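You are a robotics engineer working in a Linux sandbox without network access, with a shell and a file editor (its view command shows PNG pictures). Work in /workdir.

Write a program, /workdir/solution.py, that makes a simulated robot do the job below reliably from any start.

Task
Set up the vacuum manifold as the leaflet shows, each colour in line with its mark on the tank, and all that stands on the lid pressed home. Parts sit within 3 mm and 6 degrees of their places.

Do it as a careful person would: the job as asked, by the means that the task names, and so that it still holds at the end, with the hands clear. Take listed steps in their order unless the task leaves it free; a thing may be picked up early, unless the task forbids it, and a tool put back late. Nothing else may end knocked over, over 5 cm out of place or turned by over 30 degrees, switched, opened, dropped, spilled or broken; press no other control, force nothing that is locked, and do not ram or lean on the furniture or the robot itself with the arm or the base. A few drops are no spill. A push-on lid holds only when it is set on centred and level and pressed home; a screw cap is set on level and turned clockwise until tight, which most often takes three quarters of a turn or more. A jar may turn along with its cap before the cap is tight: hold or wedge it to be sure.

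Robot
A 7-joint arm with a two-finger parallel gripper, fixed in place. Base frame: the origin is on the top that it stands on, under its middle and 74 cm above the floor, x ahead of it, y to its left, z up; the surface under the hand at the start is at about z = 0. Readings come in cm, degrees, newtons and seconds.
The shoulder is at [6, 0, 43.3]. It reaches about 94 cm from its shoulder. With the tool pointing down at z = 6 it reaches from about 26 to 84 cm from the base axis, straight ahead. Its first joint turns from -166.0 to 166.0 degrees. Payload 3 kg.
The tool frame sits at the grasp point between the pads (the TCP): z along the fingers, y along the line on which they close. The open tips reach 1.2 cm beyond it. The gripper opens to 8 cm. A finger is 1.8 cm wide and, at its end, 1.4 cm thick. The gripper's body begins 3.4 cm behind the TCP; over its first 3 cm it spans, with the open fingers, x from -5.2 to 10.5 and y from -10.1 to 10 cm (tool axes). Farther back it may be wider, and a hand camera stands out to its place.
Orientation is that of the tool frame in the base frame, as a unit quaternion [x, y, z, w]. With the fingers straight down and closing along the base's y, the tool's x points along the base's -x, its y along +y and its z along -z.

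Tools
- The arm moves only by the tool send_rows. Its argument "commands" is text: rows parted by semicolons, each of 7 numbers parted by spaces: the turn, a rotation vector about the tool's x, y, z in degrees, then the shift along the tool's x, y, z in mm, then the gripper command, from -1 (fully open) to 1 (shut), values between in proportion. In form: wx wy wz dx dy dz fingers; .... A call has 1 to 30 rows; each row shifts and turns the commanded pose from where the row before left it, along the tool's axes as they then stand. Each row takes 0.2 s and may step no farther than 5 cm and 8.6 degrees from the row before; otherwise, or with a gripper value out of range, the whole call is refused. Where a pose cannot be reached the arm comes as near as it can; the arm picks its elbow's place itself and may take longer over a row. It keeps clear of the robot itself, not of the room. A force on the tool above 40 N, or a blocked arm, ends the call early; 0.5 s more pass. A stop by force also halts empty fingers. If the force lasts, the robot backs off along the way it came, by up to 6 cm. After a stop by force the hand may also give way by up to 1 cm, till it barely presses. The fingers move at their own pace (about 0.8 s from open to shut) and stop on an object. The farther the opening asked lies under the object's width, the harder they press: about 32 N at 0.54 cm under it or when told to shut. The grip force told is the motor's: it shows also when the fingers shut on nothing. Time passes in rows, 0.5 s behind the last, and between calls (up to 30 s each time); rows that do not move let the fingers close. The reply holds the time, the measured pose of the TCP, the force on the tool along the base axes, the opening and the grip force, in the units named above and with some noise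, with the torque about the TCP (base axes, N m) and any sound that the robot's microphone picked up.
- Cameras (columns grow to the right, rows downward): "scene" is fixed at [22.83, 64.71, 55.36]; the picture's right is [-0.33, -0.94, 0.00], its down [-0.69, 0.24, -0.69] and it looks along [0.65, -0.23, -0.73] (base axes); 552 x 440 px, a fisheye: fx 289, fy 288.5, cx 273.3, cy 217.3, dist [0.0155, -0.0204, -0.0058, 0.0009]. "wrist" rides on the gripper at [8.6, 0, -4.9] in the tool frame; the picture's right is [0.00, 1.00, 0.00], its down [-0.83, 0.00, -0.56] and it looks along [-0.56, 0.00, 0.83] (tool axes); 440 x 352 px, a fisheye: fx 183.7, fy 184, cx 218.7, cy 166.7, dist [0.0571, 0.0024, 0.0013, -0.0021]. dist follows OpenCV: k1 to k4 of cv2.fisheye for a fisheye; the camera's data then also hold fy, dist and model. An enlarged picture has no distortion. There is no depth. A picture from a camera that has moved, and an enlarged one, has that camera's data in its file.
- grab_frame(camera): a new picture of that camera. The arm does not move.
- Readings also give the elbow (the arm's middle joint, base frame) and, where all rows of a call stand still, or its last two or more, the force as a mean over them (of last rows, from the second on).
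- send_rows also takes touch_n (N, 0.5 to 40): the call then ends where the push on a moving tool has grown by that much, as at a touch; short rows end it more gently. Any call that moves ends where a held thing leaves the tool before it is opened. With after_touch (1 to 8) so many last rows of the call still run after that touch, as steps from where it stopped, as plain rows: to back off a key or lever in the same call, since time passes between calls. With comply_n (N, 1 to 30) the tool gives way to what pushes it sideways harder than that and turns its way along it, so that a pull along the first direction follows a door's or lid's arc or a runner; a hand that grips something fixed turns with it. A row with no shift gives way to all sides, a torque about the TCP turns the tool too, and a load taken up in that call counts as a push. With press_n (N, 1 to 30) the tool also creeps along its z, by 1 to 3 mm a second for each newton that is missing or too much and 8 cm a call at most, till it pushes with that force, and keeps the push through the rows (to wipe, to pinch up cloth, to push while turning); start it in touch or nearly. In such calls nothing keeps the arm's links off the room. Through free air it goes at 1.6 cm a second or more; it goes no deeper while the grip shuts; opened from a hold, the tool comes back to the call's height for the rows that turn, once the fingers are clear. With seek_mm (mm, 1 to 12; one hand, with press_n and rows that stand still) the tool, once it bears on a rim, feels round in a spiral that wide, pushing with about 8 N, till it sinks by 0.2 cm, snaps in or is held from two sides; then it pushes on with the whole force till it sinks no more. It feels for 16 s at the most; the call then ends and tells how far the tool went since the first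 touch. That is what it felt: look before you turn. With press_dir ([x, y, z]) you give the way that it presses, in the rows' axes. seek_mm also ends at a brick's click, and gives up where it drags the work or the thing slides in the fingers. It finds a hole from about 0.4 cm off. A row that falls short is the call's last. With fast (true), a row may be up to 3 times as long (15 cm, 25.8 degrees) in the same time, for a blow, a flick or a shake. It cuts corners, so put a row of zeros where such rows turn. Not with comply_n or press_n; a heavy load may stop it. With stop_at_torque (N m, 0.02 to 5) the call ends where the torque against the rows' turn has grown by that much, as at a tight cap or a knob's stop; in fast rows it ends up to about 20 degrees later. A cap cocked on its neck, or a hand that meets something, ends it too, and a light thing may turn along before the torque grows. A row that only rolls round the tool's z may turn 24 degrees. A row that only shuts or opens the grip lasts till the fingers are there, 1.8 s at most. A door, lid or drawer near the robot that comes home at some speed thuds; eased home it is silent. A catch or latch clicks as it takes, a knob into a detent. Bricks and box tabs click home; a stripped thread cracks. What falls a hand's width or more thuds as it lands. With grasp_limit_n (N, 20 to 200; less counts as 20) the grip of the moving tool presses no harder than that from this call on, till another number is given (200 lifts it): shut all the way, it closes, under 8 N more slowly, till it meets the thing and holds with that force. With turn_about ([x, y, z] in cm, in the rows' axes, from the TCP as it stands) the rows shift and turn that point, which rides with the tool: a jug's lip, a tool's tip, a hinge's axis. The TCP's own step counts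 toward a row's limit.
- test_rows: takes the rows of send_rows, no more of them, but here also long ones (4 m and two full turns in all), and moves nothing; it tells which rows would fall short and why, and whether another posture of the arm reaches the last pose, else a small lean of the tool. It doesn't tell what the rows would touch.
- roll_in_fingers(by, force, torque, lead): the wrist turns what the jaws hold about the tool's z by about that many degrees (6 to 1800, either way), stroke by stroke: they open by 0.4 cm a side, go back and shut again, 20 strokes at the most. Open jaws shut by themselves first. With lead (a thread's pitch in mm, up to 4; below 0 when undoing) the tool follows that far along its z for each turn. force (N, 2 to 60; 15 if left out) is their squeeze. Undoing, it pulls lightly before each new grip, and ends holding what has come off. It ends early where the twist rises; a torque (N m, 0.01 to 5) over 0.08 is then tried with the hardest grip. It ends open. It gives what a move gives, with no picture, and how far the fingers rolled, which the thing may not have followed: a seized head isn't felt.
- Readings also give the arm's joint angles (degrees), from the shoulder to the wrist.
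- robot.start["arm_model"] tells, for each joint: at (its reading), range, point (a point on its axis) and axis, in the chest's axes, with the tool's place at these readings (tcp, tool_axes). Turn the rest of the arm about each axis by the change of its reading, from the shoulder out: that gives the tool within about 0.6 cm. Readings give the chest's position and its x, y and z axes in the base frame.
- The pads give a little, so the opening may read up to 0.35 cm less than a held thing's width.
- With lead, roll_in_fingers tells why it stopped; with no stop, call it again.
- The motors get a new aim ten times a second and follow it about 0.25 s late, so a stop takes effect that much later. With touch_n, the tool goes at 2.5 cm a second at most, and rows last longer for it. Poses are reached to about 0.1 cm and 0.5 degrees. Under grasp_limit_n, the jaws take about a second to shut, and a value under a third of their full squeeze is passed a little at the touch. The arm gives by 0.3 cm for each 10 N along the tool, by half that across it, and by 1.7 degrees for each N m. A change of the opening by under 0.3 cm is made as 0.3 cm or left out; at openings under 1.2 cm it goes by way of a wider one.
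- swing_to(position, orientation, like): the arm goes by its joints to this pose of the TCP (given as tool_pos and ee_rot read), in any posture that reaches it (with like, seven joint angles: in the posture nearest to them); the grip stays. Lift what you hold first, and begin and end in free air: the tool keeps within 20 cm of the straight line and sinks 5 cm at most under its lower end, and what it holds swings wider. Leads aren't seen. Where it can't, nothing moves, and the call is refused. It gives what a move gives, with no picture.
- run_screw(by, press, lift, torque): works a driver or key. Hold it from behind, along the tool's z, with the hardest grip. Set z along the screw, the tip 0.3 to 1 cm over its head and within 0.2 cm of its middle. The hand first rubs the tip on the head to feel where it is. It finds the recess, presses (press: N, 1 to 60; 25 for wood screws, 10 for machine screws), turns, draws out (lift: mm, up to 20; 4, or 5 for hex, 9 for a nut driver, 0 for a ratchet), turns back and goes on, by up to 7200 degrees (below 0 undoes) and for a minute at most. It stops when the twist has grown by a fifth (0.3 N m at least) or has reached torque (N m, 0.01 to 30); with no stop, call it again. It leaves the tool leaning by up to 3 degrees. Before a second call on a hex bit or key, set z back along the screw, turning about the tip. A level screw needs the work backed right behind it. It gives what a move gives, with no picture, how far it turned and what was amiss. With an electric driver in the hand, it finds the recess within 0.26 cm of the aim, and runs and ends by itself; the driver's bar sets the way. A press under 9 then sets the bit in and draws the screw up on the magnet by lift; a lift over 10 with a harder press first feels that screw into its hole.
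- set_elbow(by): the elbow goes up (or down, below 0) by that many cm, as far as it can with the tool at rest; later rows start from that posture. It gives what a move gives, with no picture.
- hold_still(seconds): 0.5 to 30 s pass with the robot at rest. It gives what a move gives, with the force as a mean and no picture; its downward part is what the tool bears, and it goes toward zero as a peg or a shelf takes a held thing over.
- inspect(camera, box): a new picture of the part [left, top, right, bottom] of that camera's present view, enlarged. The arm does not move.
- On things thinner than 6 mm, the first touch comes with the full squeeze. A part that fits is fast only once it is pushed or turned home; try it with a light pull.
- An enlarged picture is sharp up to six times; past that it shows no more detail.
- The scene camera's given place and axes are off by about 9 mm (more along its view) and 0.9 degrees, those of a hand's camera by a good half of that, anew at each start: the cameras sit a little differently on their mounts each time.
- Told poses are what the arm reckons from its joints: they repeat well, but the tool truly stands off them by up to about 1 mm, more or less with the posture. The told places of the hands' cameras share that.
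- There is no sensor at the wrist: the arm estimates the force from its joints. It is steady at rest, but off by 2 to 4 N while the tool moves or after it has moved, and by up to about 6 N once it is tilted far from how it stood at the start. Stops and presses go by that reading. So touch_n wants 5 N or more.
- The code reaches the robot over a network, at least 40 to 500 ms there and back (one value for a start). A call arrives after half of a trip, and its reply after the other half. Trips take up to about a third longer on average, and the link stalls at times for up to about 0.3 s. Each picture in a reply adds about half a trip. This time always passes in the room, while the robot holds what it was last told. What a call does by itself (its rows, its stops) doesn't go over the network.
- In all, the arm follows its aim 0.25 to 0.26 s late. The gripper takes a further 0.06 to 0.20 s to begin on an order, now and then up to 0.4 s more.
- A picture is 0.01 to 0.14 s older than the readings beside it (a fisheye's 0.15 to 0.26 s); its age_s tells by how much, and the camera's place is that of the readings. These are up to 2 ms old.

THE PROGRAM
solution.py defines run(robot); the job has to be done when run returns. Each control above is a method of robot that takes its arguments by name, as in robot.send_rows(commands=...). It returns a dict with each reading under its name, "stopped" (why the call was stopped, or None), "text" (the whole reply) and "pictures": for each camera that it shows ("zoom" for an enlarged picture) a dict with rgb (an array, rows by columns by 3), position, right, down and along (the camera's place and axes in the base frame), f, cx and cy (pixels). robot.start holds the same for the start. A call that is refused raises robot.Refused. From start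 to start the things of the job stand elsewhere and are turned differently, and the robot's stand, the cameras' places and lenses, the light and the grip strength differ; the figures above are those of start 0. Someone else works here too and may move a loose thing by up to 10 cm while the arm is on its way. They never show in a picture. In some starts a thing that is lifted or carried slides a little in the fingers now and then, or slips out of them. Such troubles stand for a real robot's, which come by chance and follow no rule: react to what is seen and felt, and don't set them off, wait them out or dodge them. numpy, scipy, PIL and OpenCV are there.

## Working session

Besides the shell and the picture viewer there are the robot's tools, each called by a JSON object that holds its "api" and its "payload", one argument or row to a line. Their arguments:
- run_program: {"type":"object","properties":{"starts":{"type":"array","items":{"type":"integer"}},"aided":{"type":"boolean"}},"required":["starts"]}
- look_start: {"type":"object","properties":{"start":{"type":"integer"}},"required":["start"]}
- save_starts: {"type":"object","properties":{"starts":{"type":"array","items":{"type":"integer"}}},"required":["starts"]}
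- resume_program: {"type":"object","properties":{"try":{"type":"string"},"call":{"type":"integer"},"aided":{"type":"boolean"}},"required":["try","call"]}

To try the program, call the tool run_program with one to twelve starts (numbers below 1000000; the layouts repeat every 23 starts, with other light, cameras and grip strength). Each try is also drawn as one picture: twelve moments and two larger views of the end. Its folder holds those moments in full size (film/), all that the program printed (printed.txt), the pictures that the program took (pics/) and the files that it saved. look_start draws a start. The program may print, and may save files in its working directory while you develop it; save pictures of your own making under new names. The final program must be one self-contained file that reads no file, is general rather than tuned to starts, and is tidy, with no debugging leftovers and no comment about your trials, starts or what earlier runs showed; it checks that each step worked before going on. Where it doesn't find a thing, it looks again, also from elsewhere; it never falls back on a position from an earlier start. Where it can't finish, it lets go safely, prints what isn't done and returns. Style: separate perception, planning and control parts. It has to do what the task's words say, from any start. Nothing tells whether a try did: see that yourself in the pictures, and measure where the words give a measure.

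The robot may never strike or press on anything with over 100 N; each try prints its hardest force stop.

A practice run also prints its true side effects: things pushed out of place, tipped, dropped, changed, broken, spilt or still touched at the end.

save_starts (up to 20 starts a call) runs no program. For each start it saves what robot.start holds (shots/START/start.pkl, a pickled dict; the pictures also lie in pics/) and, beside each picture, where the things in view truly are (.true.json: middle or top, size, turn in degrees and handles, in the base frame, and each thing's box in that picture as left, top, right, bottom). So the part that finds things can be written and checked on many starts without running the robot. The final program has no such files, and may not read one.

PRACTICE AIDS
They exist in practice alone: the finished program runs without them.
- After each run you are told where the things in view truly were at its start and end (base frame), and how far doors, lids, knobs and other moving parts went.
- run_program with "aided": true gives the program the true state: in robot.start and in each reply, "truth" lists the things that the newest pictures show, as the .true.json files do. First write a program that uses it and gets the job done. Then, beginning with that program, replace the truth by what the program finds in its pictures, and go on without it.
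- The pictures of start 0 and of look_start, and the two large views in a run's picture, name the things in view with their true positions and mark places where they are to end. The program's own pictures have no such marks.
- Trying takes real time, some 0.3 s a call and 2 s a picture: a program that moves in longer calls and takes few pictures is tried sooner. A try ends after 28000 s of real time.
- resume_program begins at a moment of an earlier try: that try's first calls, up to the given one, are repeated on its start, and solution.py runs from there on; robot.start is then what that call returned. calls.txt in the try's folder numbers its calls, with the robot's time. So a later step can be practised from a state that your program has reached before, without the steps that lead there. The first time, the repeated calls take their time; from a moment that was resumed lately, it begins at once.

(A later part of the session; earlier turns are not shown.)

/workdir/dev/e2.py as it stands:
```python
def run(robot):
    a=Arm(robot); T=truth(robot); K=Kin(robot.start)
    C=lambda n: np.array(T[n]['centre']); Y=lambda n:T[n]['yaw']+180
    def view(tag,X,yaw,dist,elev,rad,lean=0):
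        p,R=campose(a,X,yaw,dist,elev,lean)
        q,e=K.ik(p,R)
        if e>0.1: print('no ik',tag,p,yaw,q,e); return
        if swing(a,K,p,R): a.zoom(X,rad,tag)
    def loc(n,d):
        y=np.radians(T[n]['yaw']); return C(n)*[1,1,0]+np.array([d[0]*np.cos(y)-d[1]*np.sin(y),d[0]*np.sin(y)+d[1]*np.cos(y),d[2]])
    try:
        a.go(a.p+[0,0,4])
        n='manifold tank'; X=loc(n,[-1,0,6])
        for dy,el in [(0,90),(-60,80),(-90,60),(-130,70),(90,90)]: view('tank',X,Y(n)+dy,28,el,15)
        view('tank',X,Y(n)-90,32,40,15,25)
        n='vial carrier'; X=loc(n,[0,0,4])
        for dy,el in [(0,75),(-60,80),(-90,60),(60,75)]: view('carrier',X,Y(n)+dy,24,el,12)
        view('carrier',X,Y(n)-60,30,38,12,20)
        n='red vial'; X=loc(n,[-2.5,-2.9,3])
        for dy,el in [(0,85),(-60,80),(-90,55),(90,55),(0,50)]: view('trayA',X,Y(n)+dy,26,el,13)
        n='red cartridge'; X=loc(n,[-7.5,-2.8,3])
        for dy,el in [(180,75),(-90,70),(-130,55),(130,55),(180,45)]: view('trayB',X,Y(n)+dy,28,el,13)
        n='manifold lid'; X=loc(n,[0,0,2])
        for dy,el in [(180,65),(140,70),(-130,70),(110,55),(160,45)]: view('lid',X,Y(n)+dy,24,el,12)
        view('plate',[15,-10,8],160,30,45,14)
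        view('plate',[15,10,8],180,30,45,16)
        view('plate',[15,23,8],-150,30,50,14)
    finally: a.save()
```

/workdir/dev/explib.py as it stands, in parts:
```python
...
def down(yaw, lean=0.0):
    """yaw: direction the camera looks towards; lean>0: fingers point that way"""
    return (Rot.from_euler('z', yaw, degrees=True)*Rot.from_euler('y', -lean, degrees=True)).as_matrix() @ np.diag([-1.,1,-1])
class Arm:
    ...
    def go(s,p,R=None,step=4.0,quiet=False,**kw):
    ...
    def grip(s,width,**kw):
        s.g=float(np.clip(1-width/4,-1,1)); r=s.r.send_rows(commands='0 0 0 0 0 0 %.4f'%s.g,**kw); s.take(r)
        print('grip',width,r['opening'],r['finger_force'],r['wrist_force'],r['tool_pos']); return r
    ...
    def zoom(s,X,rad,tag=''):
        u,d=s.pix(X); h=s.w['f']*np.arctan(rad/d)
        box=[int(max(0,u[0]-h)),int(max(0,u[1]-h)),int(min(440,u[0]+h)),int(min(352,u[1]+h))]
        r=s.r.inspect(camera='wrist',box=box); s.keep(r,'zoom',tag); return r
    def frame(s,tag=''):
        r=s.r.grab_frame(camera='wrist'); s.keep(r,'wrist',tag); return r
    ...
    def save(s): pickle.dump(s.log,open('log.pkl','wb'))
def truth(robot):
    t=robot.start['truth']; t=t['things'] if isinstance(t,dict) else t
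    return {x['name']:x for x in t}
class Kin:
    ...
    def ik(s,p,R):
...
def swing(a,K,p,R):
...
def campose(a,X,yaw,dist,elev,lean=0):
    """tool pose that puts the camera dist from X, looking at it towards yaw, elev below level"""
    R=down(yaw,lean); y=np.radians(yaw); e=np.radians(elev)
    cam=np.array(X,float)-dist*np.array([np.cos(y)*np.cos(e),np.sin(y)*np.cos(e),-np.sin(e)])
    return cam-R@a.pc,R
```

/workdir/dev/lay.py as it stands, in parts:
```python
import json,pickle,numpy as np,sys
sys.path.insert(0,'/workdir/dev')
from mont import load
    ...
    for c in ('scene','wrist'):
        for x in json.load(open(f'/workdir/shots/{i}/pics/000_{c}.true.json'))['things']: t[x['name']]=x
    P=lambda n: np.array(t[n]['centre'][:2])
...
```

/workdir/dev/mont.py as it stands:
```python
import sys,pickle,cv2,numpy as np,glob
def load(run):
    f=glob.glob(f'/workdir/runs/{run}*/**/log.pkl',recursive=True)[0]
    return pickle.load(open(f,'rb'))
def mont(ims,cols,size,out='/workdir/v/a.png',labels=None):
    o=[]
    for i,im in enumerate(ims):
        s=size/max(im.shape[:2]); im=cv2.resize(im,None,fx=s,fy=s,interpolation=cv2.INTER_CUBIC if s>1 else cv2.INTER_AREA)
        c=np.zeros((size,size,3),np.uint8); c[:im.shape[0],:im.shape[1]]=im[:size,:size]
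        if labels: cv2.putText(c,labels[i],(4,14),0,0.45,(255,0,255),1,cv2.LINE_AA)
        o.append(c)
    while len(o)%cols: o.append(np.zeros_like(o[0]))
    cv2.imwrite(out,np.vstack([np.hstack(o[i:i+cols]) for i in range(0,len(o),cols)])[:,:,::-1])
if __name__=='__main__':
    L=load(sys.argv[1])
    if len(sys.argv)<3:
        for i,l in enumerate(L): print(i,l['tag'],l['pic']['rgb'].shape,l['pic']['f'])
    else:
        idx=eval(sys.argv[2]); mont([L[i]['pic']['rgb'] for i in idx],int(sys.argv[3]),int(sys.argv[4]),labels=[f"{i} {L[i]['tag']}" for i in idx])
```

View /workdir/v/a.png

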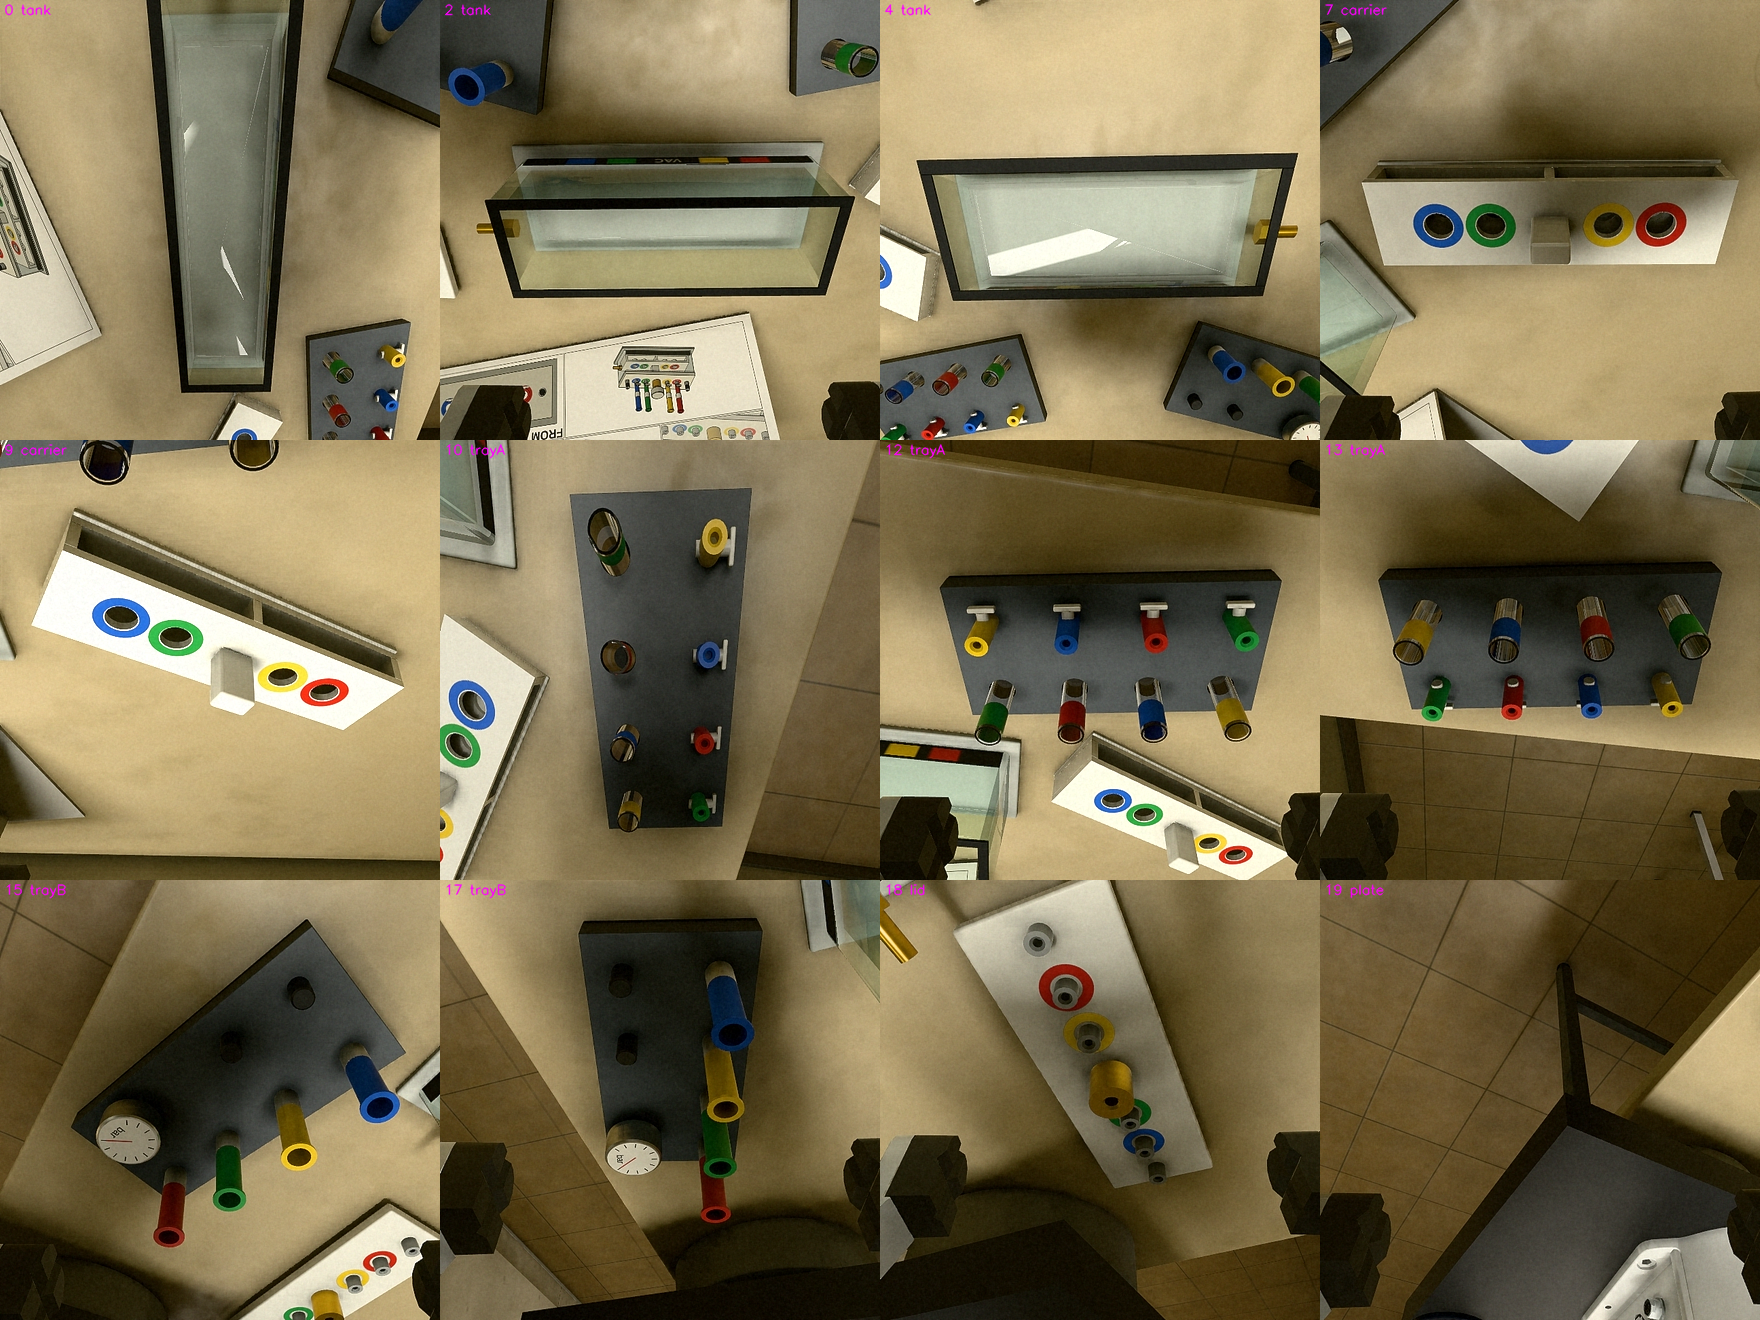

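```bash
cd /workdir; cat > dev/core0.py <<'E'
import numpy as np, cv2
from scipy.optimize import least_squares
from scipy.ndimage import map_coordinates, gaussian_filter
TONES = dict(red=(1,-1,0), yellow=(.5,.5,-1), green=(-1,1,0), blue=(-1,0,1), light=(.33,.34,.33), dark=(-.33,-.34,-.33))
def rot(w): return cv2.Rodrigues(np.asarray(w,float))[0]
def pose(v):
    T=np.eye(4); T[:3,:3]=rot([0,0,v[5]])@rot([v[3],v[4],0]); T[:3,3]=v[:3]; return T
def ap(T,P): return P@T[:3,:3].T+T[:3,3]
class View:
    def __init__(s,pic):
        s.pic=pic; s.img=cv2.GaussianBlur(pic['rgb'].astype(np.float32),(0,0),0.8)
        s.T=np.eye(4); R=np.array([pic['right'],pic['down'],pic['along']]).T; u,_,vt=np.linalg.svd(R); s.T[:3,:3]=u@vt; s.T[:3,3]=pic['position']
    def proj(s,C,fs=1):
        p=s.pic
        if 'dist' in p:
            r=np.hypot(C[:,0],C[:,1])+1e-9; t=np.arctan2(r,C[:,2]); k=p['dist']; g=t*(1+k[0]*t**2+k[1]*t**4+k[2]*t**6+k[3]*t**8)/r
        else: g=1/np.maximum(C[:,2],1e-3)
        return np.c_[p['cx']+fs*p['f']*g*C[:,0],p['cy']+fs*p.get('fy',p['f'])*g*C[:,1]]
class Shape:
    def __init__(s): s.P=[];s.T=[];s.O=[];s.W=[];s.tubes=[];s.solids=[];s.tag=[]
    def circle(s,x,y,z,r,tone,n=24,tag=''):
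        a=np.arange(n)*2*np.pi/n; o=np.c_[np.cos(a),np.sin(a),0*a]
        s.P+=list([x,y,z]+r*o); s.O+=list(o); s.T+=list(np.c_[-o[:,1],o[:,0],0*a]); s.W+=[TONES[tone]]*n; s.tag+=[tag]*n
    def line(s,a,b,out,tone,n,tag=''):
        a=np.array(a,float);b=np.array(b,float); t=(np.arange(n)+1.)/(n+1)
        s.P+=list(a+t[:,None]*(b-a)); s.T+=[(b-a)/np.linalg.norm(b-a)]*n; s.O+=[out]*n; s.W+=[TONES[tone]]*n; s.tag+=[tag]*n
    def rect(s,hx,hy,z,tone,n=(24,10),tag='',x=0):
        for g in (1,-1):
            s.line([x-hx,g*hy,z],[x+hx,g*hy,z],[0,g,0],tone,n[0],tag); s.line([x+g*hx,-hy,z],[x+g*hx,hy,z],[g,0,0],tone,n[1],tag)
    def tube(s,x,y,z0,z1,r,tone,n=6,tag=''): s.tubes.append((x,y,z0,z1,r,tone,n,tag))
    def solid(s,x,y,z0,z1,r): s.solids.append((x,y,z0,z1,r))
    def samples(s,eye):
        P,T,O,W,tag=list(s.P),list(s.T),list(s.O),list(s.W),list(s.tag)
        for x,y,z0,z1,r,tone,n,tg in s.tubes:
            d=eye[:2]-[x,y]; a=np.arctan2(d[1],d[0]); b=np.arccos(min(1,r/np.linalg.norm(d)))
            for g in (1,-1):
                o=np.array([np.cos(a+g*b),np.sin(a+g*b),0])
                for z in np.linspace(z0,z1,n+2)[1:-1]: P.append([x,y,z]+r*o); T.append([0,0,1]); O.append(o); W.append(TONES[tone]); tag.append(tg)
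        return np.array(P,float),np.array(T,float),np.array(O,float),np.array(W,float),np.array(tag)
    def hidden(s,P,eye):
        h=np.zeros(len(P),bool); d=eye-P
        for x,y,z0,z1,r in s.solids:
            t0=np.maximum((z0-P[:,2])/d[:,2],0); t1=(z1-0.03-P[:,2])/d[:,2]; q=P[:,:2]-[x,y]
            t=np.clip(-(q*d[:,:2]).sum(1)/((d[:,:2]**2).sum(1)+1e-9),t0,np.maximum(t0,t1))
            own=np.abs(np.linalg.norm(q,axis=1)-r)<0.06
            h|=(t1>t0)&(np.linalg.norm(q+t[:,None]*d[:,:2],axis=1)<r+np.where(own,-0.05,0.05))
        return h
def find(view,shape,Tco,reach,thr=3.0):
    eye=np.linalg.inv(Tco)[:3,3]; P,T,O,W,tag=shape.samples(eye)
    u=view.proj(ap(Tco,P)); t=view.proj(ap(Tco,P+.02*T))-u; o=view.proj(ap(Tco,P+.02*O))-u
    t/=np.linalg.norm(t,axis=1)[:,None]+1e-12; n=np.c_[t[:,1],-t[:,0]]; n*=np.sign((n*o).sum(1))[:,None]
    H,Wd=view.img.shape[:2]; ok=~shape.hidden(P,eye)&(u[:,0]>3)&(u[:,0]<Wd-4)&(u[:,1]>3)&(u[:,1]<H-4)
    s=np.arange(-reach-1.5,reach+1.6,0.5); prof=0
    for k in (-1.5,0,1.5):
        g=(u[:,None]+s[None,:,None]*n[:,None]+k*t[:,None]).astype(np.float32)
        prof=prof+cv2.remap(view.img,g[...,0],g[...,1],cv2.INTER_LINEAR,borderMode=cv2.BORDER_REPLICATE)/3
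    f=(prof*W[:,None]).sum(2); d=f[:,:-2]-f[:,2:]; s=s[1:-1]
    peak=(d[:,1:-1]>=d[:,:-2])&(d[:,1:-1]>d[:,2:]); sc=np.where(peak,d[:,1:-1],0)*np.exp(-.5*(s[1:-1]/reach)**2)
    i=sc.argmax(1)+1; j=np.arange(len(P)); a,b,c=d[j,i-1],d[j,i],d[j,i+1]
    off=s[i]+0.5*np.clip(0.5*(a-c)/np.minimum(a-2*b+c,-1e-6),-.5,.5)
    return dict(ok=ok&(sc.max(1)>thr),vis=ok,u=u+off[:,None]*n,n=n,pred=u,tag=tag,amp=b)
E
cat > dev/meas.py <<'E'
import sys; sys.path.insert(0,'/workdir/dev')
from core0 import *; from mont import *
import json
np.set_printoptions(precision=3,suppress=True,linewidth=170)
COL=['blue','green','yellow','red']
def tank(g):
    s=Shape(); s.rect(g['t_ox'],g['t_oy'],8.6,'dark',tag='to'); s.rect(g['t_ix'],g['t_iy'],8.6,'light',tag='ti'); return s
def carrier(g):
    s=Shape(); z=g['c_z']; s.rect(10.8,g['c_hy'],z,'light',tag='co')
    for c,x in zip(COL,[g['c_x2'],g['c_x1'],-g['c_x1'],-g['c_x2']]):
        s.circle(x,0,z,g['c_ro'],c,tag='cro'); s.circle(x,0,z,g['c_ri'],'not'+c,tag='cri')
    s.solid(0,0,z,6.4,1.4); return s
def lid(g):
    s=Shape(); z=g['l_z']; s.rect(g['l_hx'],g['l_hy'],z,'notyellow',tag='lo')
    for c,x in zip(COL,[g['l_x2'],g['l_x1'],-g['l_x1'],-g['l_x2']]):
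        s.circle(x,0,z,g['l_ro'],c,tag='lro'); s.circle(x,0,z,g['l_ri'],'not'+c,tag='lri')
    for x in (g['l_x1'],g['l_x2'],g['l_x3']):
        for k in (1,-1): s.circle(k*x,0,g['l_pz'],g['l_ph'],'dark',10,tag='lph'); s.solid(k*x,0,z,g['l_pz'],0.55)
    s.tube(0,0,z,3.8,g['l_br'],'yellow',tag='lb'); s.circle(0,0,g['l_bz'],g['l_bh'],'dark',12,tag='lbh'); s.solid(0,0,z,3.8,g['l_br']); return s
def trayA(g):
    s=Shape(); s.rect(g['a_hx'],g['a_hy'],g['a_z'],'dark',tag='ao')
    for c,x in zip(['green','red','blue','yellow'],[7.5,2.5,-2.5,-7.5]):
        s.tube(x,2.75,3.9,5.4,g['v_r'],c,tag='v'); s.solid(x,2.75,2,6.2,.8)
    for c,x in zip(['yellow','blue','red','green'],[7.5,2.5,-2.5,-7.5]):
        s.tube(x,-2.75,3.5,4.8,g['p_r'],c,4,tag='p'); s.circle(x,-2.75,g['p_z'],g['p_h'],'not'+c,10,tag='ph'); s.solid(x,-2.75,2,4.8,.7)
    return s
def trayB(g):
    s=Shape(); s.rect(g['a_hx'],g['a_hy'],g['a_z'],'dark',tag='bo')
    for c,x in zip(['red','green','yellow','blue'],[7.5,2.5,-2.5,-7.5]):
        s.tube(x,2.75,4,6.5,g['k_r'],c,tag='k'); s.circle(x,2.75,g['k_z'],g['k_h'],'not'+c,tag='kh'); s.solid(x,2.75,2,7.3,.8); s.solid(x,2.75,7.4,7.6,1)
    s.circle(g['g_x'],-2.75,g['g_z'],g['g_r'],'light',tag='g'); s.solid(6,-2.75,2.5,4.3,2)
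    return s
for c in list(TONES): TONES['not'+c]=tuple(-np.array(TONES[c]))
G=dict(t_ox=11.7,t_oy=4,t_ix=11.1,t_iy=3.4,c_z=3.9,c_hy=3.1,c_x1=3.5,c_x2=6.5,c_ro=1.5,c_ri=.95,l_z=1.4,l_hx=11.7,l_hy=4,l_x1=3.5,l_x2=6.5,l_x3=9.5,l_ro=1.3,l_ri=.8,l_pz=2.3,l_ph=.22,l_br=1,l_bz=3.7,l_bh=.35,
 a_hx=10,a_hy=5,a_z=2,v_r=.8,p_r=.7,p_z=4.7,p_h=.22,k_r=.8,k_z=7.6,k_h=.65,g_x=6,g_z=4.4,g_r=1.85)
SH=dict(tank=tank,carrier=carrier,lid=lid,trayA=trayA,trayB=trayB)
def init(T):
    def f(n,d):
        y=np.radians(T[n]['yaw']); c=T[n]['centre']; return np.array([c[0]+d[0]*np.cos(y)-d[1]*np.sin(y),c[1]+d[0]*np.sin(y)+d[1]*np.cos(y),y])
    return dict(tank=f('manifold tank',[-1.05,0]),carrier=f('vial carrier',[0,0]),lid=f('manifold lid',[0,0]),trayA=f('red vial',[-2.5,-2.75]),trayB=f('red cartridge',[-7.5,-2.75]))
def tr(i):
    t={}
    for c in ('scene','wrist'):
        for x in json.load(open(f'/workdir/shots/{i}/pics/000_{c}.true.json'))['things']: t[x['name']]=x
    return t
def ba(obs,poses,G,free,reaches,mount=None,slack=0.0,show=None):
    """obs: list of (view, name)"""
    G=dict(G); names=list(poses); mount=np.zeros(6) if mount is None else mount; V=list({id(v):v for v,_ in obs}.values()); vi={id(v):i for i,v in enumerate(V)}
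    x=np.r_[mount,np.concatenate([poses[n] for n in names]),[G[k] for k in free],np.zeros(3*len(V))]; g0=np.array([G[k] for k in free]); k0=6+3*len(names); k1=k0+len(free)
    def un(x):
        g=dict(G); g.update(zip(free,x[k0:k1])); S={n:SH[n.rstrip('0123456789')](g) for n in names}
        M=np.eye(4); M[:3,:3]=rot(x[3:6]); M[:3,3]=x[:3]; out=[]
        for v,n in obs:
            p=x[6+3*names.index(n):][:3]; Tc=v.T@M; Tc[:3,3]+=x[k1+3*vi[id(v)]:][:3]*slack
            out.append((S[n],np.linalg.inv(Tc)@pose([p[0],p[1],0,0,0,p[2]])))
        return g,out
    for reach in reaches:
        g,o=un(x); F=[find(v,s,T,reach) for (v,_),(s,T) in zip(obs,o)]
        def res(x):
            g,o=un(x); r=[]
            for (v,_),(s,T),f in zip(obs,o,F):
                P=s.samples(np.linalg.inv(T)[:3,3])[0]; r.append(((v.proj(ap(T,P))-f['u'])*f['n']).sum(1)[f['ok']])
            return np.concatenate(r+[x[:3]*.5,x[3:6]*20,(x[k0:k1]-g0)*.5,x[k1:]*.5])
        x=least_squares(res,x,loss='cauchy',f_scale=max(.4,reach/6),x_scale='jac',max_nfev=6).x
        r=res(x); print('reach',reach,'n',len(r),'med',np.median(np.abs(r)).round(3),'mount',x[:3],np.degrees(x[3:6]))
    g,o=un(x); print({k:round(float(g[k]),3) for k in free}); print({n:x[6+3*i:][:3]*[1,1,57.296] for i,n in enumerate(names)})
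    if slack: print((x[k1:].reshape(-1,3)*slack*10).round(2).tolist())
    if show:
        ims={}
        for (v,_),(s,T),f in zip(obs,o,F):
            im=ims.setdefault(id(v),cv2.resize(v.pic['rgb'],None,fx=2,fy=2))
            for u,ok in zip(v.proj(ap(T,s.samples(np.linalg.inv(T)[:3,3])[0]))[f['vis']],f['ok'][f['vis']]): cv2.circle(im,(int(u[0]*2+1),int(u[1]*2+1)),2,(255,0,255) if ok else (0,255,255),-1)
        ims=list(ims.values()); mont([ims[i] for i in show],3,560)
    return g,x[:6],{n:x[6+3*i:][:3] for i,n in enumerate(names)}
if __name__=='__main__':
    L=load('005'); P=init(tr(2)); V=[View(l['pic']) for l in L]
    for i,l in enumerate(L[:19]):
        t=l['truth']; t=t['things'] if isinstance(t,dict) else t
        print(i,[x['centre'] for x in t if 'tank' in x['name']],end='')
    obs=[(v,l['tag']) for v,l in zip(V[:19],L)]
    g,m,P=ba(obs,P,G,[],[16,12,8])
    g,m,P=ba(obs,P,g,list(G),[6,4],m,show=[2,7,12,15,18,13])
E
time python3 dev/meas.py
```

```text
0 [[51.0, -13.7, 4.3]]1 [[51.0, -13.7, 4.3]]2 [[51.0, -13.7, 4.3]]3 [[51.0, -13.7, 4.3]]4 [[51.0, -13.7, 4.3]]5 [[51.0, -13.7, 4.3]]6 [[51.0, -13.7, 4.3]]7 [[51.0, -13.7, 4.3]]8 [[51.0, -13.7, 4.3]]9 [[51.0, -13.7, 4.3]]10 [[51.0, -13.7, 4.3]]11 [[51.0, -13.7, 4.3]]12 [[51.0, -13.7, 4.3]]13 [[51.0, -13.7, 4.3]]14 [[51.0, -13.7, 4.3]]15 [[51.0, -13.7, 4.3]]16 [[51.0, -13.7, 4.3]]17 [[51.0, -13.7, 4.3]]18 [[45.7, -15.2, 4.3]]reach 16 n 3575 med 1.449 mount [-0.175  0.213 -0.332] [ 0.444 -0.699  0.706]
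reach 12 n 3594 med 1.253 mount [-0.088  0.304 -0.244] [ 0.713 -0.896  0.717]
reach 8 n 3545 med 1.122 mount [-0.099  0.256 -0.229] [ 0.664 -0.875  0.713]
{}
{'tank': array([ 52.05 , -13.706, 179.483]), 'carrier': array([ 78.48 , -14.453, 153.573]), 'lid': array([ 19.435, -18.38 , 175.046]), 'trayA': array([  70.283,    1.48 , -170.913]), 'trayB': array([ 34.336,   1.626, 163.121])}
reach 6 n 3436 med 0.303 mount [-0.1    0.239 -0.259] [ 0.675 -0.866  0.683]
reach 4 n 3123 med 0.309 mount [-0.1    0.239 -0.259] [ 0.675 -0.866  0.683]
{'t_ox': 11.762, 't_oy': 4.021, 't_ix': 10.967, 't_iy': 3.29, 'c_z': 3.362, 'c_hy': 2.902, 'c_x1': 3.58, 'c_x2': 6.777, 'c_ro': 1.496, 'c_ri': 0.93, 'l_z': 1.499, 'l_hx': 11.274, 'l_hy': 3.983, 'l_x1': 3.573, 'l_x2': 6.822, 'l_x3': 9.573, 'l_ro': 1.452, 'l_ri': 0.864, 'l_pz': 2.345, 'l_ph': 0.245, 'l_br': -14182488292.3, 'l_bz': 3.7, 'l_bh': 0.35, 'a_hx': 10.023, 'a_hy': 5.006, 'a_z': 1.901, 'v_r': 0.81, 'p_r': 0.633, 'p_z': 4.7, 'p_h': 0.22, 'k_r': 0.782, 'k_z': 7.742, 'k_h': 0.629, 'g_x': 6.009, 'g_z': 4.505, 'g_r': 1.826}
{'tank': array([ 52.05 , -13.697, 179.515]), 'carrier': array([ 78.514, -14.534, 153.385]), 'lid': array([ 19.411, -18.392, 174.995]), 'trayA': array([  70.275,    1.481, -170.869]), 'trayB': array([ 34.382,   1.597, 163.21 ])}/workdir/dev/core0.py:35: RuntimeWarning: invalid value encountered in arccos
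  d=eye[:2]-[x,y]; a=np.arctan2(d[1],d[0]); b=np.arccos(min(1,r/np.linalg.norm(d)))

real	0m27.235s
user	0m28.956s
sys	0m0.476s
```

View /workdir/v/a.png

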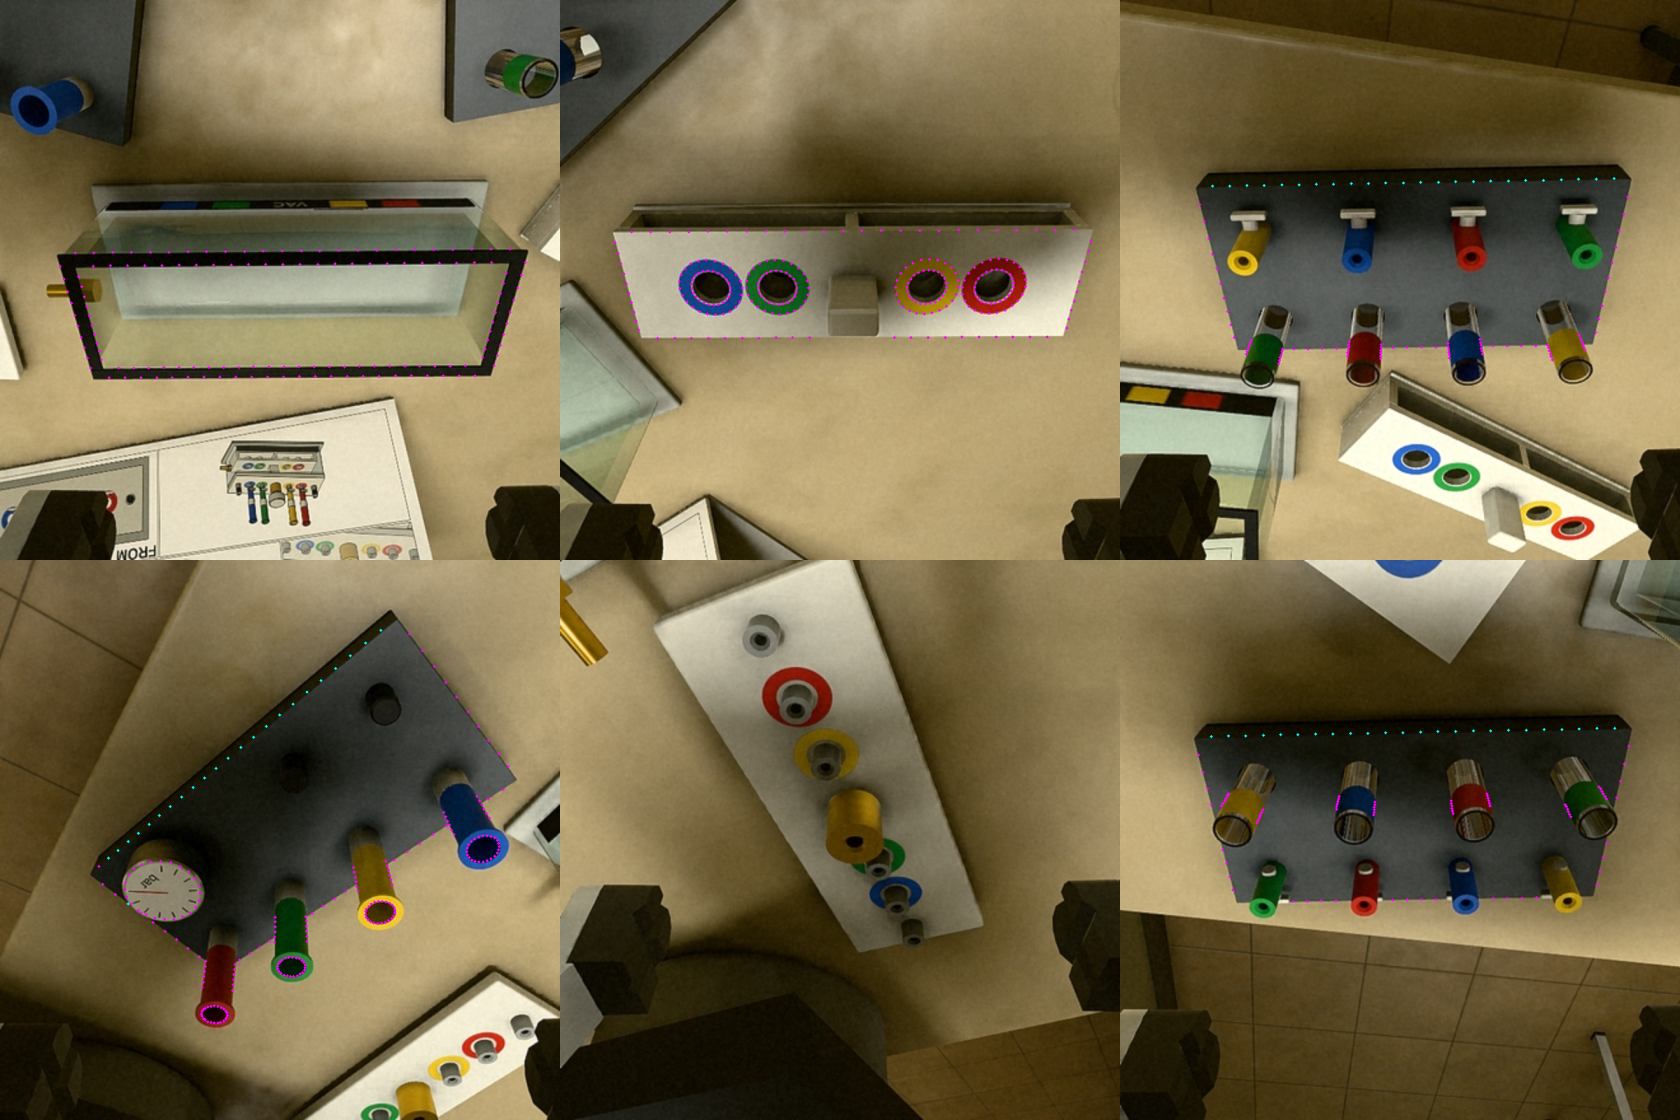

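```bash
cd /workdir; python3 - <<'E'
s=open('dev/meas.py').read()
s=s.replace("x=least_squares(res,x,loss='cauchy',f_scale=max(.4,reach/6),x_scale='jac',max_nfev=6).x",
"""r=res(x); J=np.array([(res(x+1e-4*e)-r)/1e-4 for e in np.eye(len(x))]).T; dx=0*x; npri=6+len(free)+3*len(V)
        for _ in range(15):
            w=1/(1+((r+J@dx)/max(.4,reach/6))**2); w[-npri:]=1; dx=-np.linalg.solve(J.T@(w[:,None]*J)+1e-3*np.eye(len(x)),J.T@(w*r))
        x=x+dx""")
s=s.replace("s.solid(x,-2.75,2,4.8,.7)","s.solid(x,-2.75,2,4.7,g['p_r'])")
s=s.replace("c_z=3.9,c_hy=3.1,c_x1=3.5,c_x2=6.5","c_z=3.4,c_hy=2.9,c_x1=3.6,c_x2=6.8").replace("l_x1=3.5,l_x2=6.5,l_x3=9.5,l_ro=1.3","l_x1=3.6,l_x2=6.8,l_x3=10,l_ro=1.4").replace("t_ix=11.1,t_iy=3.4","t_ix=11,t_iy=3.3").replace("a_z=2,","a_z=1.8,").replace("p_r=.7","p_r=.63").replace("k_h=.65","k_h=.62")
s=s.replace("s.rect(10.8,g['c_hy']","s.rect(g['c_hx'],g['c_hy']").replace("c_z=3.4,","c_z=3.4,c_hx=10.8,")
s=s[:s.index("    for i,l in enumerate(L[:19])")]+"""    obs=[(v,l['tag']) for v,l in zip(V[:19],L)]
    g,m,P=ba(obs,P,G,[],[16,10])
    g,m,P=ba(obs,P,g,list(G),[6,4,3],m,slack=0.03,show=[2,7,12,15,18,13])
"""
open('dev/meas.py','w').write(s)
E
python3 dev/meas.py
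cat > dev/e3.py <<'E'
def run(robot):
    a=Arm(robot); T=truth(robot); K=Kin(robot.start)
    C=lambda n: np.array(T[n]['centre']); Y=lambda n:T[n]['yaw']+180
    def view(tag,X,yaw,dist,elev,rad,lean=0):
        p,R=campose(a,X,yaw,dist,elev,lean)
        q,e=K.ik(p,R)
        if e>0.1: print('no ik',tag,p,yaw,q,e); return
        if swing(a,K,p,R): a.zoom(X,rad,tag)
    def loc(n,d):
        y=np.radians(T[n]['yaw']); return C(n)*[1,1,0]+np.array([d[0]*np.cos(y)-d[1]*np.sin(y),d[0]*np.sin(y)+d[1]*np.cos(y),d[2]])
    def hold(n,X,yaw,top,w,tag):
        R=down(yaw); swing(a,K,[X[0],X[1],top+9],R); a.grip(w); a.zoom([X[0],X[1],top],4,tag+' pre')
        a.go([X[0],X[1],top+2]); a.go([X[0],X[1],top-.2],touch_n=8); a.zoom(a.p-[0,0,1.5],4,tag+' at')
        a.grip(0); a.zoom(a.p-[0,0,1.5],4,tag+' shut')
        a.go([X[0],X[1],top+3],step=.5); a.go([X[0],X[1],top+8]); a.go(a.cp); a.zoom(a.p-[0,0,2.2],4.2,tag+' held'); print(a.last['opening'])
        a.go([X[0],X[1],top+2]); r=a.go([X[0],X[1],top-.3],touch_n=8); a.grip(w); a.go([X[0],X[1],top+9])
    try:
        a.go(a.p+[0,0,4])
        n='manifold lid'; X=loc(n,[0,0,2]); az=np.degrees(np.arctan2(X[1],X[0]-6))
        for dy,el,ln,d in [(180,60,20,24),(150,50,20,24),(-130,60,15,22),(110,55,10,22),(180,35,30,26),(90,75,0,16),(-90,75,0,16)]: view('lid',X,az+dy,d,el,12,ln)
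        view('plate',[14,-8,4],170,30,30,14,35); a.frame('plate')
        view('plate',[14,10,4],185,32,32,16,35); a.frame('plate')
        n='red cartridge'; X=loc(n,[-7.5,-2.8,3])
        swing(a,K,[45,-5,22],down(0))
        hold(n,C('blue cartridge'),Y(n),7.0,3.6,'cart')
        hold(n,C('black stopper'),Y(n),3.6,3,'stop')
        hold(n,loc(n,[-1.5,-5.5,0]),Y(n)-90,4.4,6,'gauge')
        n='red vial'
        hold(n,C('green vial'),Y(n),6.2,3.2,'vial')
        hold(n,loc(n,[5,-5.5,0]),Y(n),4.8,3,'tap')
    finally: a.save()
E
cat dev/explib.py dev/e3.py > solution.py
```

```text
reach 16 n 3773 med 0.656 mount [-0.239  0.131 -0.248] [ 0.444 -0.534  0.688]
reach 10 n 3790 med 0.489 mount [-0.21   0.147 -0.205] [ 0.535 -0.604  0.693]
{}
{'tank': array([ 52.062, -13.689, 179.624]), 'carrier': array([ 78.526, -14.531, 153.45 ]), 'lid': array([ 19.37 , -18.411, 175.032]), 'trayA': array([  70.283,    1.483, -170.766]), 'trayB': array([ 34.35 ,   1.593, 163.307])}
reach 6 n 3742 med 0.127 mount [-0.266  0.08  -0.237] [ 0.411 -0.482  0.661]
reach 4 n 3735 med 0.113 mount [-0.267  0.068 -0.235] [ 0.388 -0.478  0.655]
reach 3 n 3723 med 0.108 mount [-0.267  0.066 -0.234] [ 0.384 -0.476  0.65 ]
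{'t_ox': 11.728, 't_oy': 4.014, 't_ix': 10.973, 't_iy': 3.285, 'c_z': 3.257, 'c_hx': 10.789, 'c_hy': 2.901, 'c_x1': 3.6, 'c_x2': 6.8, 'c_ro': 1.508, 'c_ri': 0.944, 'l_z': 1.45, 'l_hx': 11.716, 'l_hy': 3.962, 'l_x1': 3.651, 'l_x2': 6.908, 'l_x3': 10.155, 'l_ro': 1.459, 'l_ri': 0.88, 'l_pz': 2.432, 'l_ph': 0.357, 'l_br': 1.283, 'l_bz': 3.7, 'l_bh': 0.35, 'a_hx': 10.015, 'a_hy': 5.01, 'a_z': 1.844, 'v_r': 0.813, 'p_r': 0.63, 'p_z': 4.74, 'p_h': 0.213, 'k_r': 0.784, 'k_z': 7.703, 'k_h': 0.639, 'g_x': 5.988, 'g_z': 4.537, 'g_r': 1.824}
{'tank': array([ 52.064, -13.687, 179.729]), 'carrier': array([ 78.52 , -14.555, 153.533]), 'lid': array([ 19.371, -18.394, 175.134]), 'trayA': array([  70.279,    1.488, -170.674]), 'trayB': array([ 34.383,   1.57 , 163.385])}
[[0.1, -0.03, 0.04], [-0.12, 0.15, 0.02], [-0.08, 0.05, -0.19], [-0.1, -0.25, 0.13], [0.19, 0.08, 0.01], [-0.14, 0.06, 0.0], [0.18, 0.01, 0.14], [-0.01, -0.1, 0.06], [-0.16, 0.09, 0.12], [0.13, -0.06, -0.32], [0.14, 0.05, 0.01], [0.03, 0.04, 0.02], [-0.25, -0.21, -0.27], [0.26, -0.04, -0.08], [-0.18, 0.16, -0.11], [-0.06, 0.11, -0.09], [-0.04, 0.04, 0.08], [0.1, -0.15, 0.43], [0.0, 0.0, -0.0]]
```

{"api": "run_program", "payload": {
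  "starts": [1],
  "aided": true
}}

```text
start 1: the program ran to its end; ended at 122 s after 105 calls; force stops 0; side effects: none; picture: runs/006_start1/film.png
truly, at the start (base frame, cm): manifold tank middle [35.3, -40.5, 4.3], turned 132.0 degrees; vial carrier middle [57.8, -62.8, 3.2], turned 132.0 degrees; manifold lid middle [8.7, -24.1, 1.9], turned 139.0 degrees; red vial middle [54.3, -40.8, 3.3], turned 120.0 degrees; yellow vial middle [59.2, -49.5, 3.3], turned 120.0 degrees; green vial middle [51.8, -36.5, 3.3], turned 120.0 degrees; blue vial middle [56.8, -45.2, 3.3], turned 120.0 degrees; red tap middle [61.8, -42.3, 2.9], turned 120.0 degrees; red cartridge middle [32.7, -17.5, 4.3], turned 124.0 degrees; yellow tap middle [56.9, -33.6, 2.9], turned 120.0 degrees; yellow cartridge middle [38.3, -25.8, 4.3], turned 124.0 degrees; green tap middle [64.3, -46.7, 2.9], turned 120.0 degrees; green cartridge middle [35.5, -21.6, 4.3], turned 124.0 degrees; blue tap middle [59.3, -38.0, 2.9], turned 120.0 degrees; blue cartridge middle [41.1, -29.9, 4.3], turned 124.0 degrees; black stopper middle [45.7, -26.8, 2.3], turned 124.0 degrees
truly, at the end (base frame, cm): manifold tank middle [35.3, -40.5, 4.3], turned 132.0 degrees; vial carrier middle [57.8, -62.8, 3.2], turned 132.0 degrees; manifold lid middle [8.7, -24.1, 1.9], turned 139.0 degrees; red vial middle [54.3, -40.8, 3.3], turned 120.0 degrees; yellow vial middle [59.2, -49.5, 3.3], turned 120.0 degrees; green vial middle [51.8, -36.5, 3.3], turned 120.0 degrees; blue vial middle [56.8, -45.2, 3.3], turned 120.0 degrees; red tap middle [61.8, -42.3, 2.9], turned 120.0 degrees; red cartridge middle [32.7, -17.5, 4.3], turned 124.0 degrees; yellow tap middle [56.8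, -33.7, 2.9], turned 120.0 degrees; yellow cartridge middle [38.3, -25.8, 4.3], turned 124.0 degrees; green tap middle [64.3, -46.7, 2.9], turned 120.0 degrees; green cartridge middle [35.5, -21.6, 4.3], turned 124.0 degrees; blue tap middle [59.3, -38.0, 2.9], turned 120.0 degrees; blue cartridge middle [41.0, -29.9, 4.3], turned 124.0 degrees; black stopper middle [45.6, -26.8, 2.3], turned 124.0 degrees
0.8 115.6   1.6  23.7  20.3] F [1.3, -1.2, 0.4] stop None []
go [ 51.8 -36.5  14.2] err [-0.06  0.01  0.02] [ 0.16  0.04 -0.  ] q [-37.3  33.8  -1.2 118.2   1.6  28.2  20.3] F [2.5, -0.1, -2.4] stop None []
go [ 51.8 -36.5  14.2] err [-0.03  0.    0.01] [ 0.06  0.1  -0.  ] q [-37.3  33.9  -1.2 118.1   1.6  28.2  20.3] F [2.3, -0.1, -2.2] stop None []
1.46
go [ 51.8 -36.5   8.2] err [ 0.03 -0.03  0.03] [ 0.1  -0.06 -0.  ] q [-37.3  42.3  -1.1 114.9   2.2  22.8  19.9] F [2.7, -0.9, -0.5] stop None []
go [ 51.8 -36.5   5.9] err [ 0.02 -0.04  0.09] [ 0.1  -0.06 -0.  ] q [-37.3  45.5  -1.1 113.4   2.3  21.1  19.8] F [1.4, 1.3, 1.2] stop stopped in row 1: the force on the tool changed by as much as was asked; the commanded pose now lies on the row's line, as far along as the tool got []
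grip 3.2 3.17 0.1 [0.7, 1.4, -0.7] [51.79, -36.52, 5.97]
go [ 51.8 -36.5  15.2] err [-0.05  0.09  0.04] [0. 0. 0.] q [-36.5  32.4  -1.9 118.8   2.3  28.8  19.9] F [1.8, 0.5, -0.7] stop None []
swing [ 56.56 -33.72  13.8 ] err [-0.04 -0.06 -0.03] q [-32.   37.   -1.7 113.    2.2  30.1  24.7] ik [-33.69  36.96   0.   112.94  -0.01  30.1   26.32] 0.0 None
grip 3 3.17 0.0 [3.1, -0.1, -0.1] [56.56, -33.7, 13.78]
go [ 56.56 -33.72   6.8 ] err [ 0.07 -0.01 -0.03] [ 0.1  -0.06 -0.  ] q [-32.   46.6  -1.5 108.9   2.8  24.6  24.4] F [2.1, -0.1, 1.0] stop None []
go [ 56.56 -33.72   4.6 ] err [-0.05  0.03  0.04] [ 0.1  -0.06 -0.  ] q [-33.1  49.6  -0.5 107.6   1.2  22.9  25.4] F [1.7, 0.8, -0.3] stop None []
grip 0 1.22 44.8 [2.0, 0.4, -0.4] [56.52, -33.69, 4.6]
go [ 56.56 -33.72   7.8 ] err [ 0.01 -0.01  0.03] [ 0.1  -0.06 -0.  ] q [-33.   45.   -0.7 109.8   1.4  25.2  25.3] F [3.1, -1.2, -2.2] stop None []
go [ 56.56 -33.72  12.8 ] err [-0.07 -0.02  0.01] [ 0.06  0.1  -0.  ] q [-32.7  38.2  -1.  112.6   1.5  29.3  25.2] F [2.0, -0.3, -0.3] stop None []
go [ 56.56 -33.72  12.8 ] err [-0.03 -0.04  0.02] [ 0.1  -0.06 -0.  ] q [-32.7  38.3  -1.  112.5   1.5  29.2  25.2] F [2.3, 0.2, -0.8] stop None []
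1.22
go [ 56.56 -33.72   6.8 ] err [0.01 0.02 0.01] [ 0.1  -0.06 -0.  ] q [-32.6  46.5  -0.9 109.1   1.9  24.4  25. ] F [1.9, 0.3, -0.4] stop None []
go [ 56.56 -33.72   4.5 ] err [-0.    0.06  0.04] [ 0.1  -0.06 -0.  ] q [-32.6  49.7  -0.9 107.5   2.1  22.8  24.9] F [0.9, 1.4, 0.6] stop None []
grip 3 3.02 0.1 [1.0, 0.5, 0.3] [56.57, -33.67, 4.53]
go [ 56.56 -33.72  13.8 ] err [-0.    0.06  0.04] [ 0.1  -0.06 -0.  ] q [-31.9  36.9  -1.7 113.    2.2  30.1  24.8] F [3.2, -0.1, -1.2] stop None []
```

```bash
cd /workdir; grep -E "^(no ik|REF|grip 0)" runs/006_start1/printed.txt | cut -c1-150; python3 dev/mont.py 006 | cut -d'(' -f1 | tr '\n' ';'; python3 - <<'E'
import sys; sys.path.insert(0,'/workdir/dev')
from mont import *
L=load('006'); idx=[i for i,l in enumerate(L) if 'held' in l['tag'] or l['tag']=='plate']
mont([L[i]['pic']['rgb'] for i in idx],3,500,labels=[f"{i} {L[i]['tag']}" for i in idx])
E
```

```text
no ik lid [  9.82 -24.86  18.53] -213.60762631996298 [-79.77  -8.61   0.   174.   -24.22  27.01 119.  ] 13.141641076287952
no ik lid [  5.81 -25.52  16.67] 26.392373680037025 [ -85.94   -3.16    0.    174.     38.72   14.89 -150.4 ] 1.4479128005789297
no ik lid [ 13.2  -23.58  12.52] 6.392373680037025 [-73.    11.33   0.   174.    -0.02  -9.89 -79.37] 5.104108652987775
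no ik lid [  4.2  -24.62  12.52] -173.60762631996298 [-94.11  11.35   0.   174.    -0.02  -9.87  79.51] 5.060188374709828
grip 0 1.54 45.4 [2.4, 1.5, -0.3] [41.11, -29.85, 6.8]
grip 0 1.08 44.7 [2.6, 2.7, -0.8] [45.65, -26.78, 4.16]
grip 0 3.9 45.2 [2.3, -0.1, -0.3] [38.08, -15.68, 4.19]
grip 0 1.46 44.7 [1.9, -0.1, -0.1] [51.8, -36.5, 6.02]
grip 0 1.22 44.8 [2.0, 0.4, -0.4] [56.52, -33.69, 4.6]
0 lid ;1 lid ;2 lid ;3 plate ;4 plate ;5 plate ;6 plate ;7 cart pre ;8 cart at ;9 cart shut ;10 cart held ;11 stop pre ;12 stop at ;13 stop shut ;14 stop held ;15 gauge pre ;16 gauge at ;17 gauge shut ;18 gauge held ;19 vial pre ;20 vial at ;21 vial shut ;22 vial held ;23 tap pre ;24 tap at ;25 tap shut ;26 tap held ;
```

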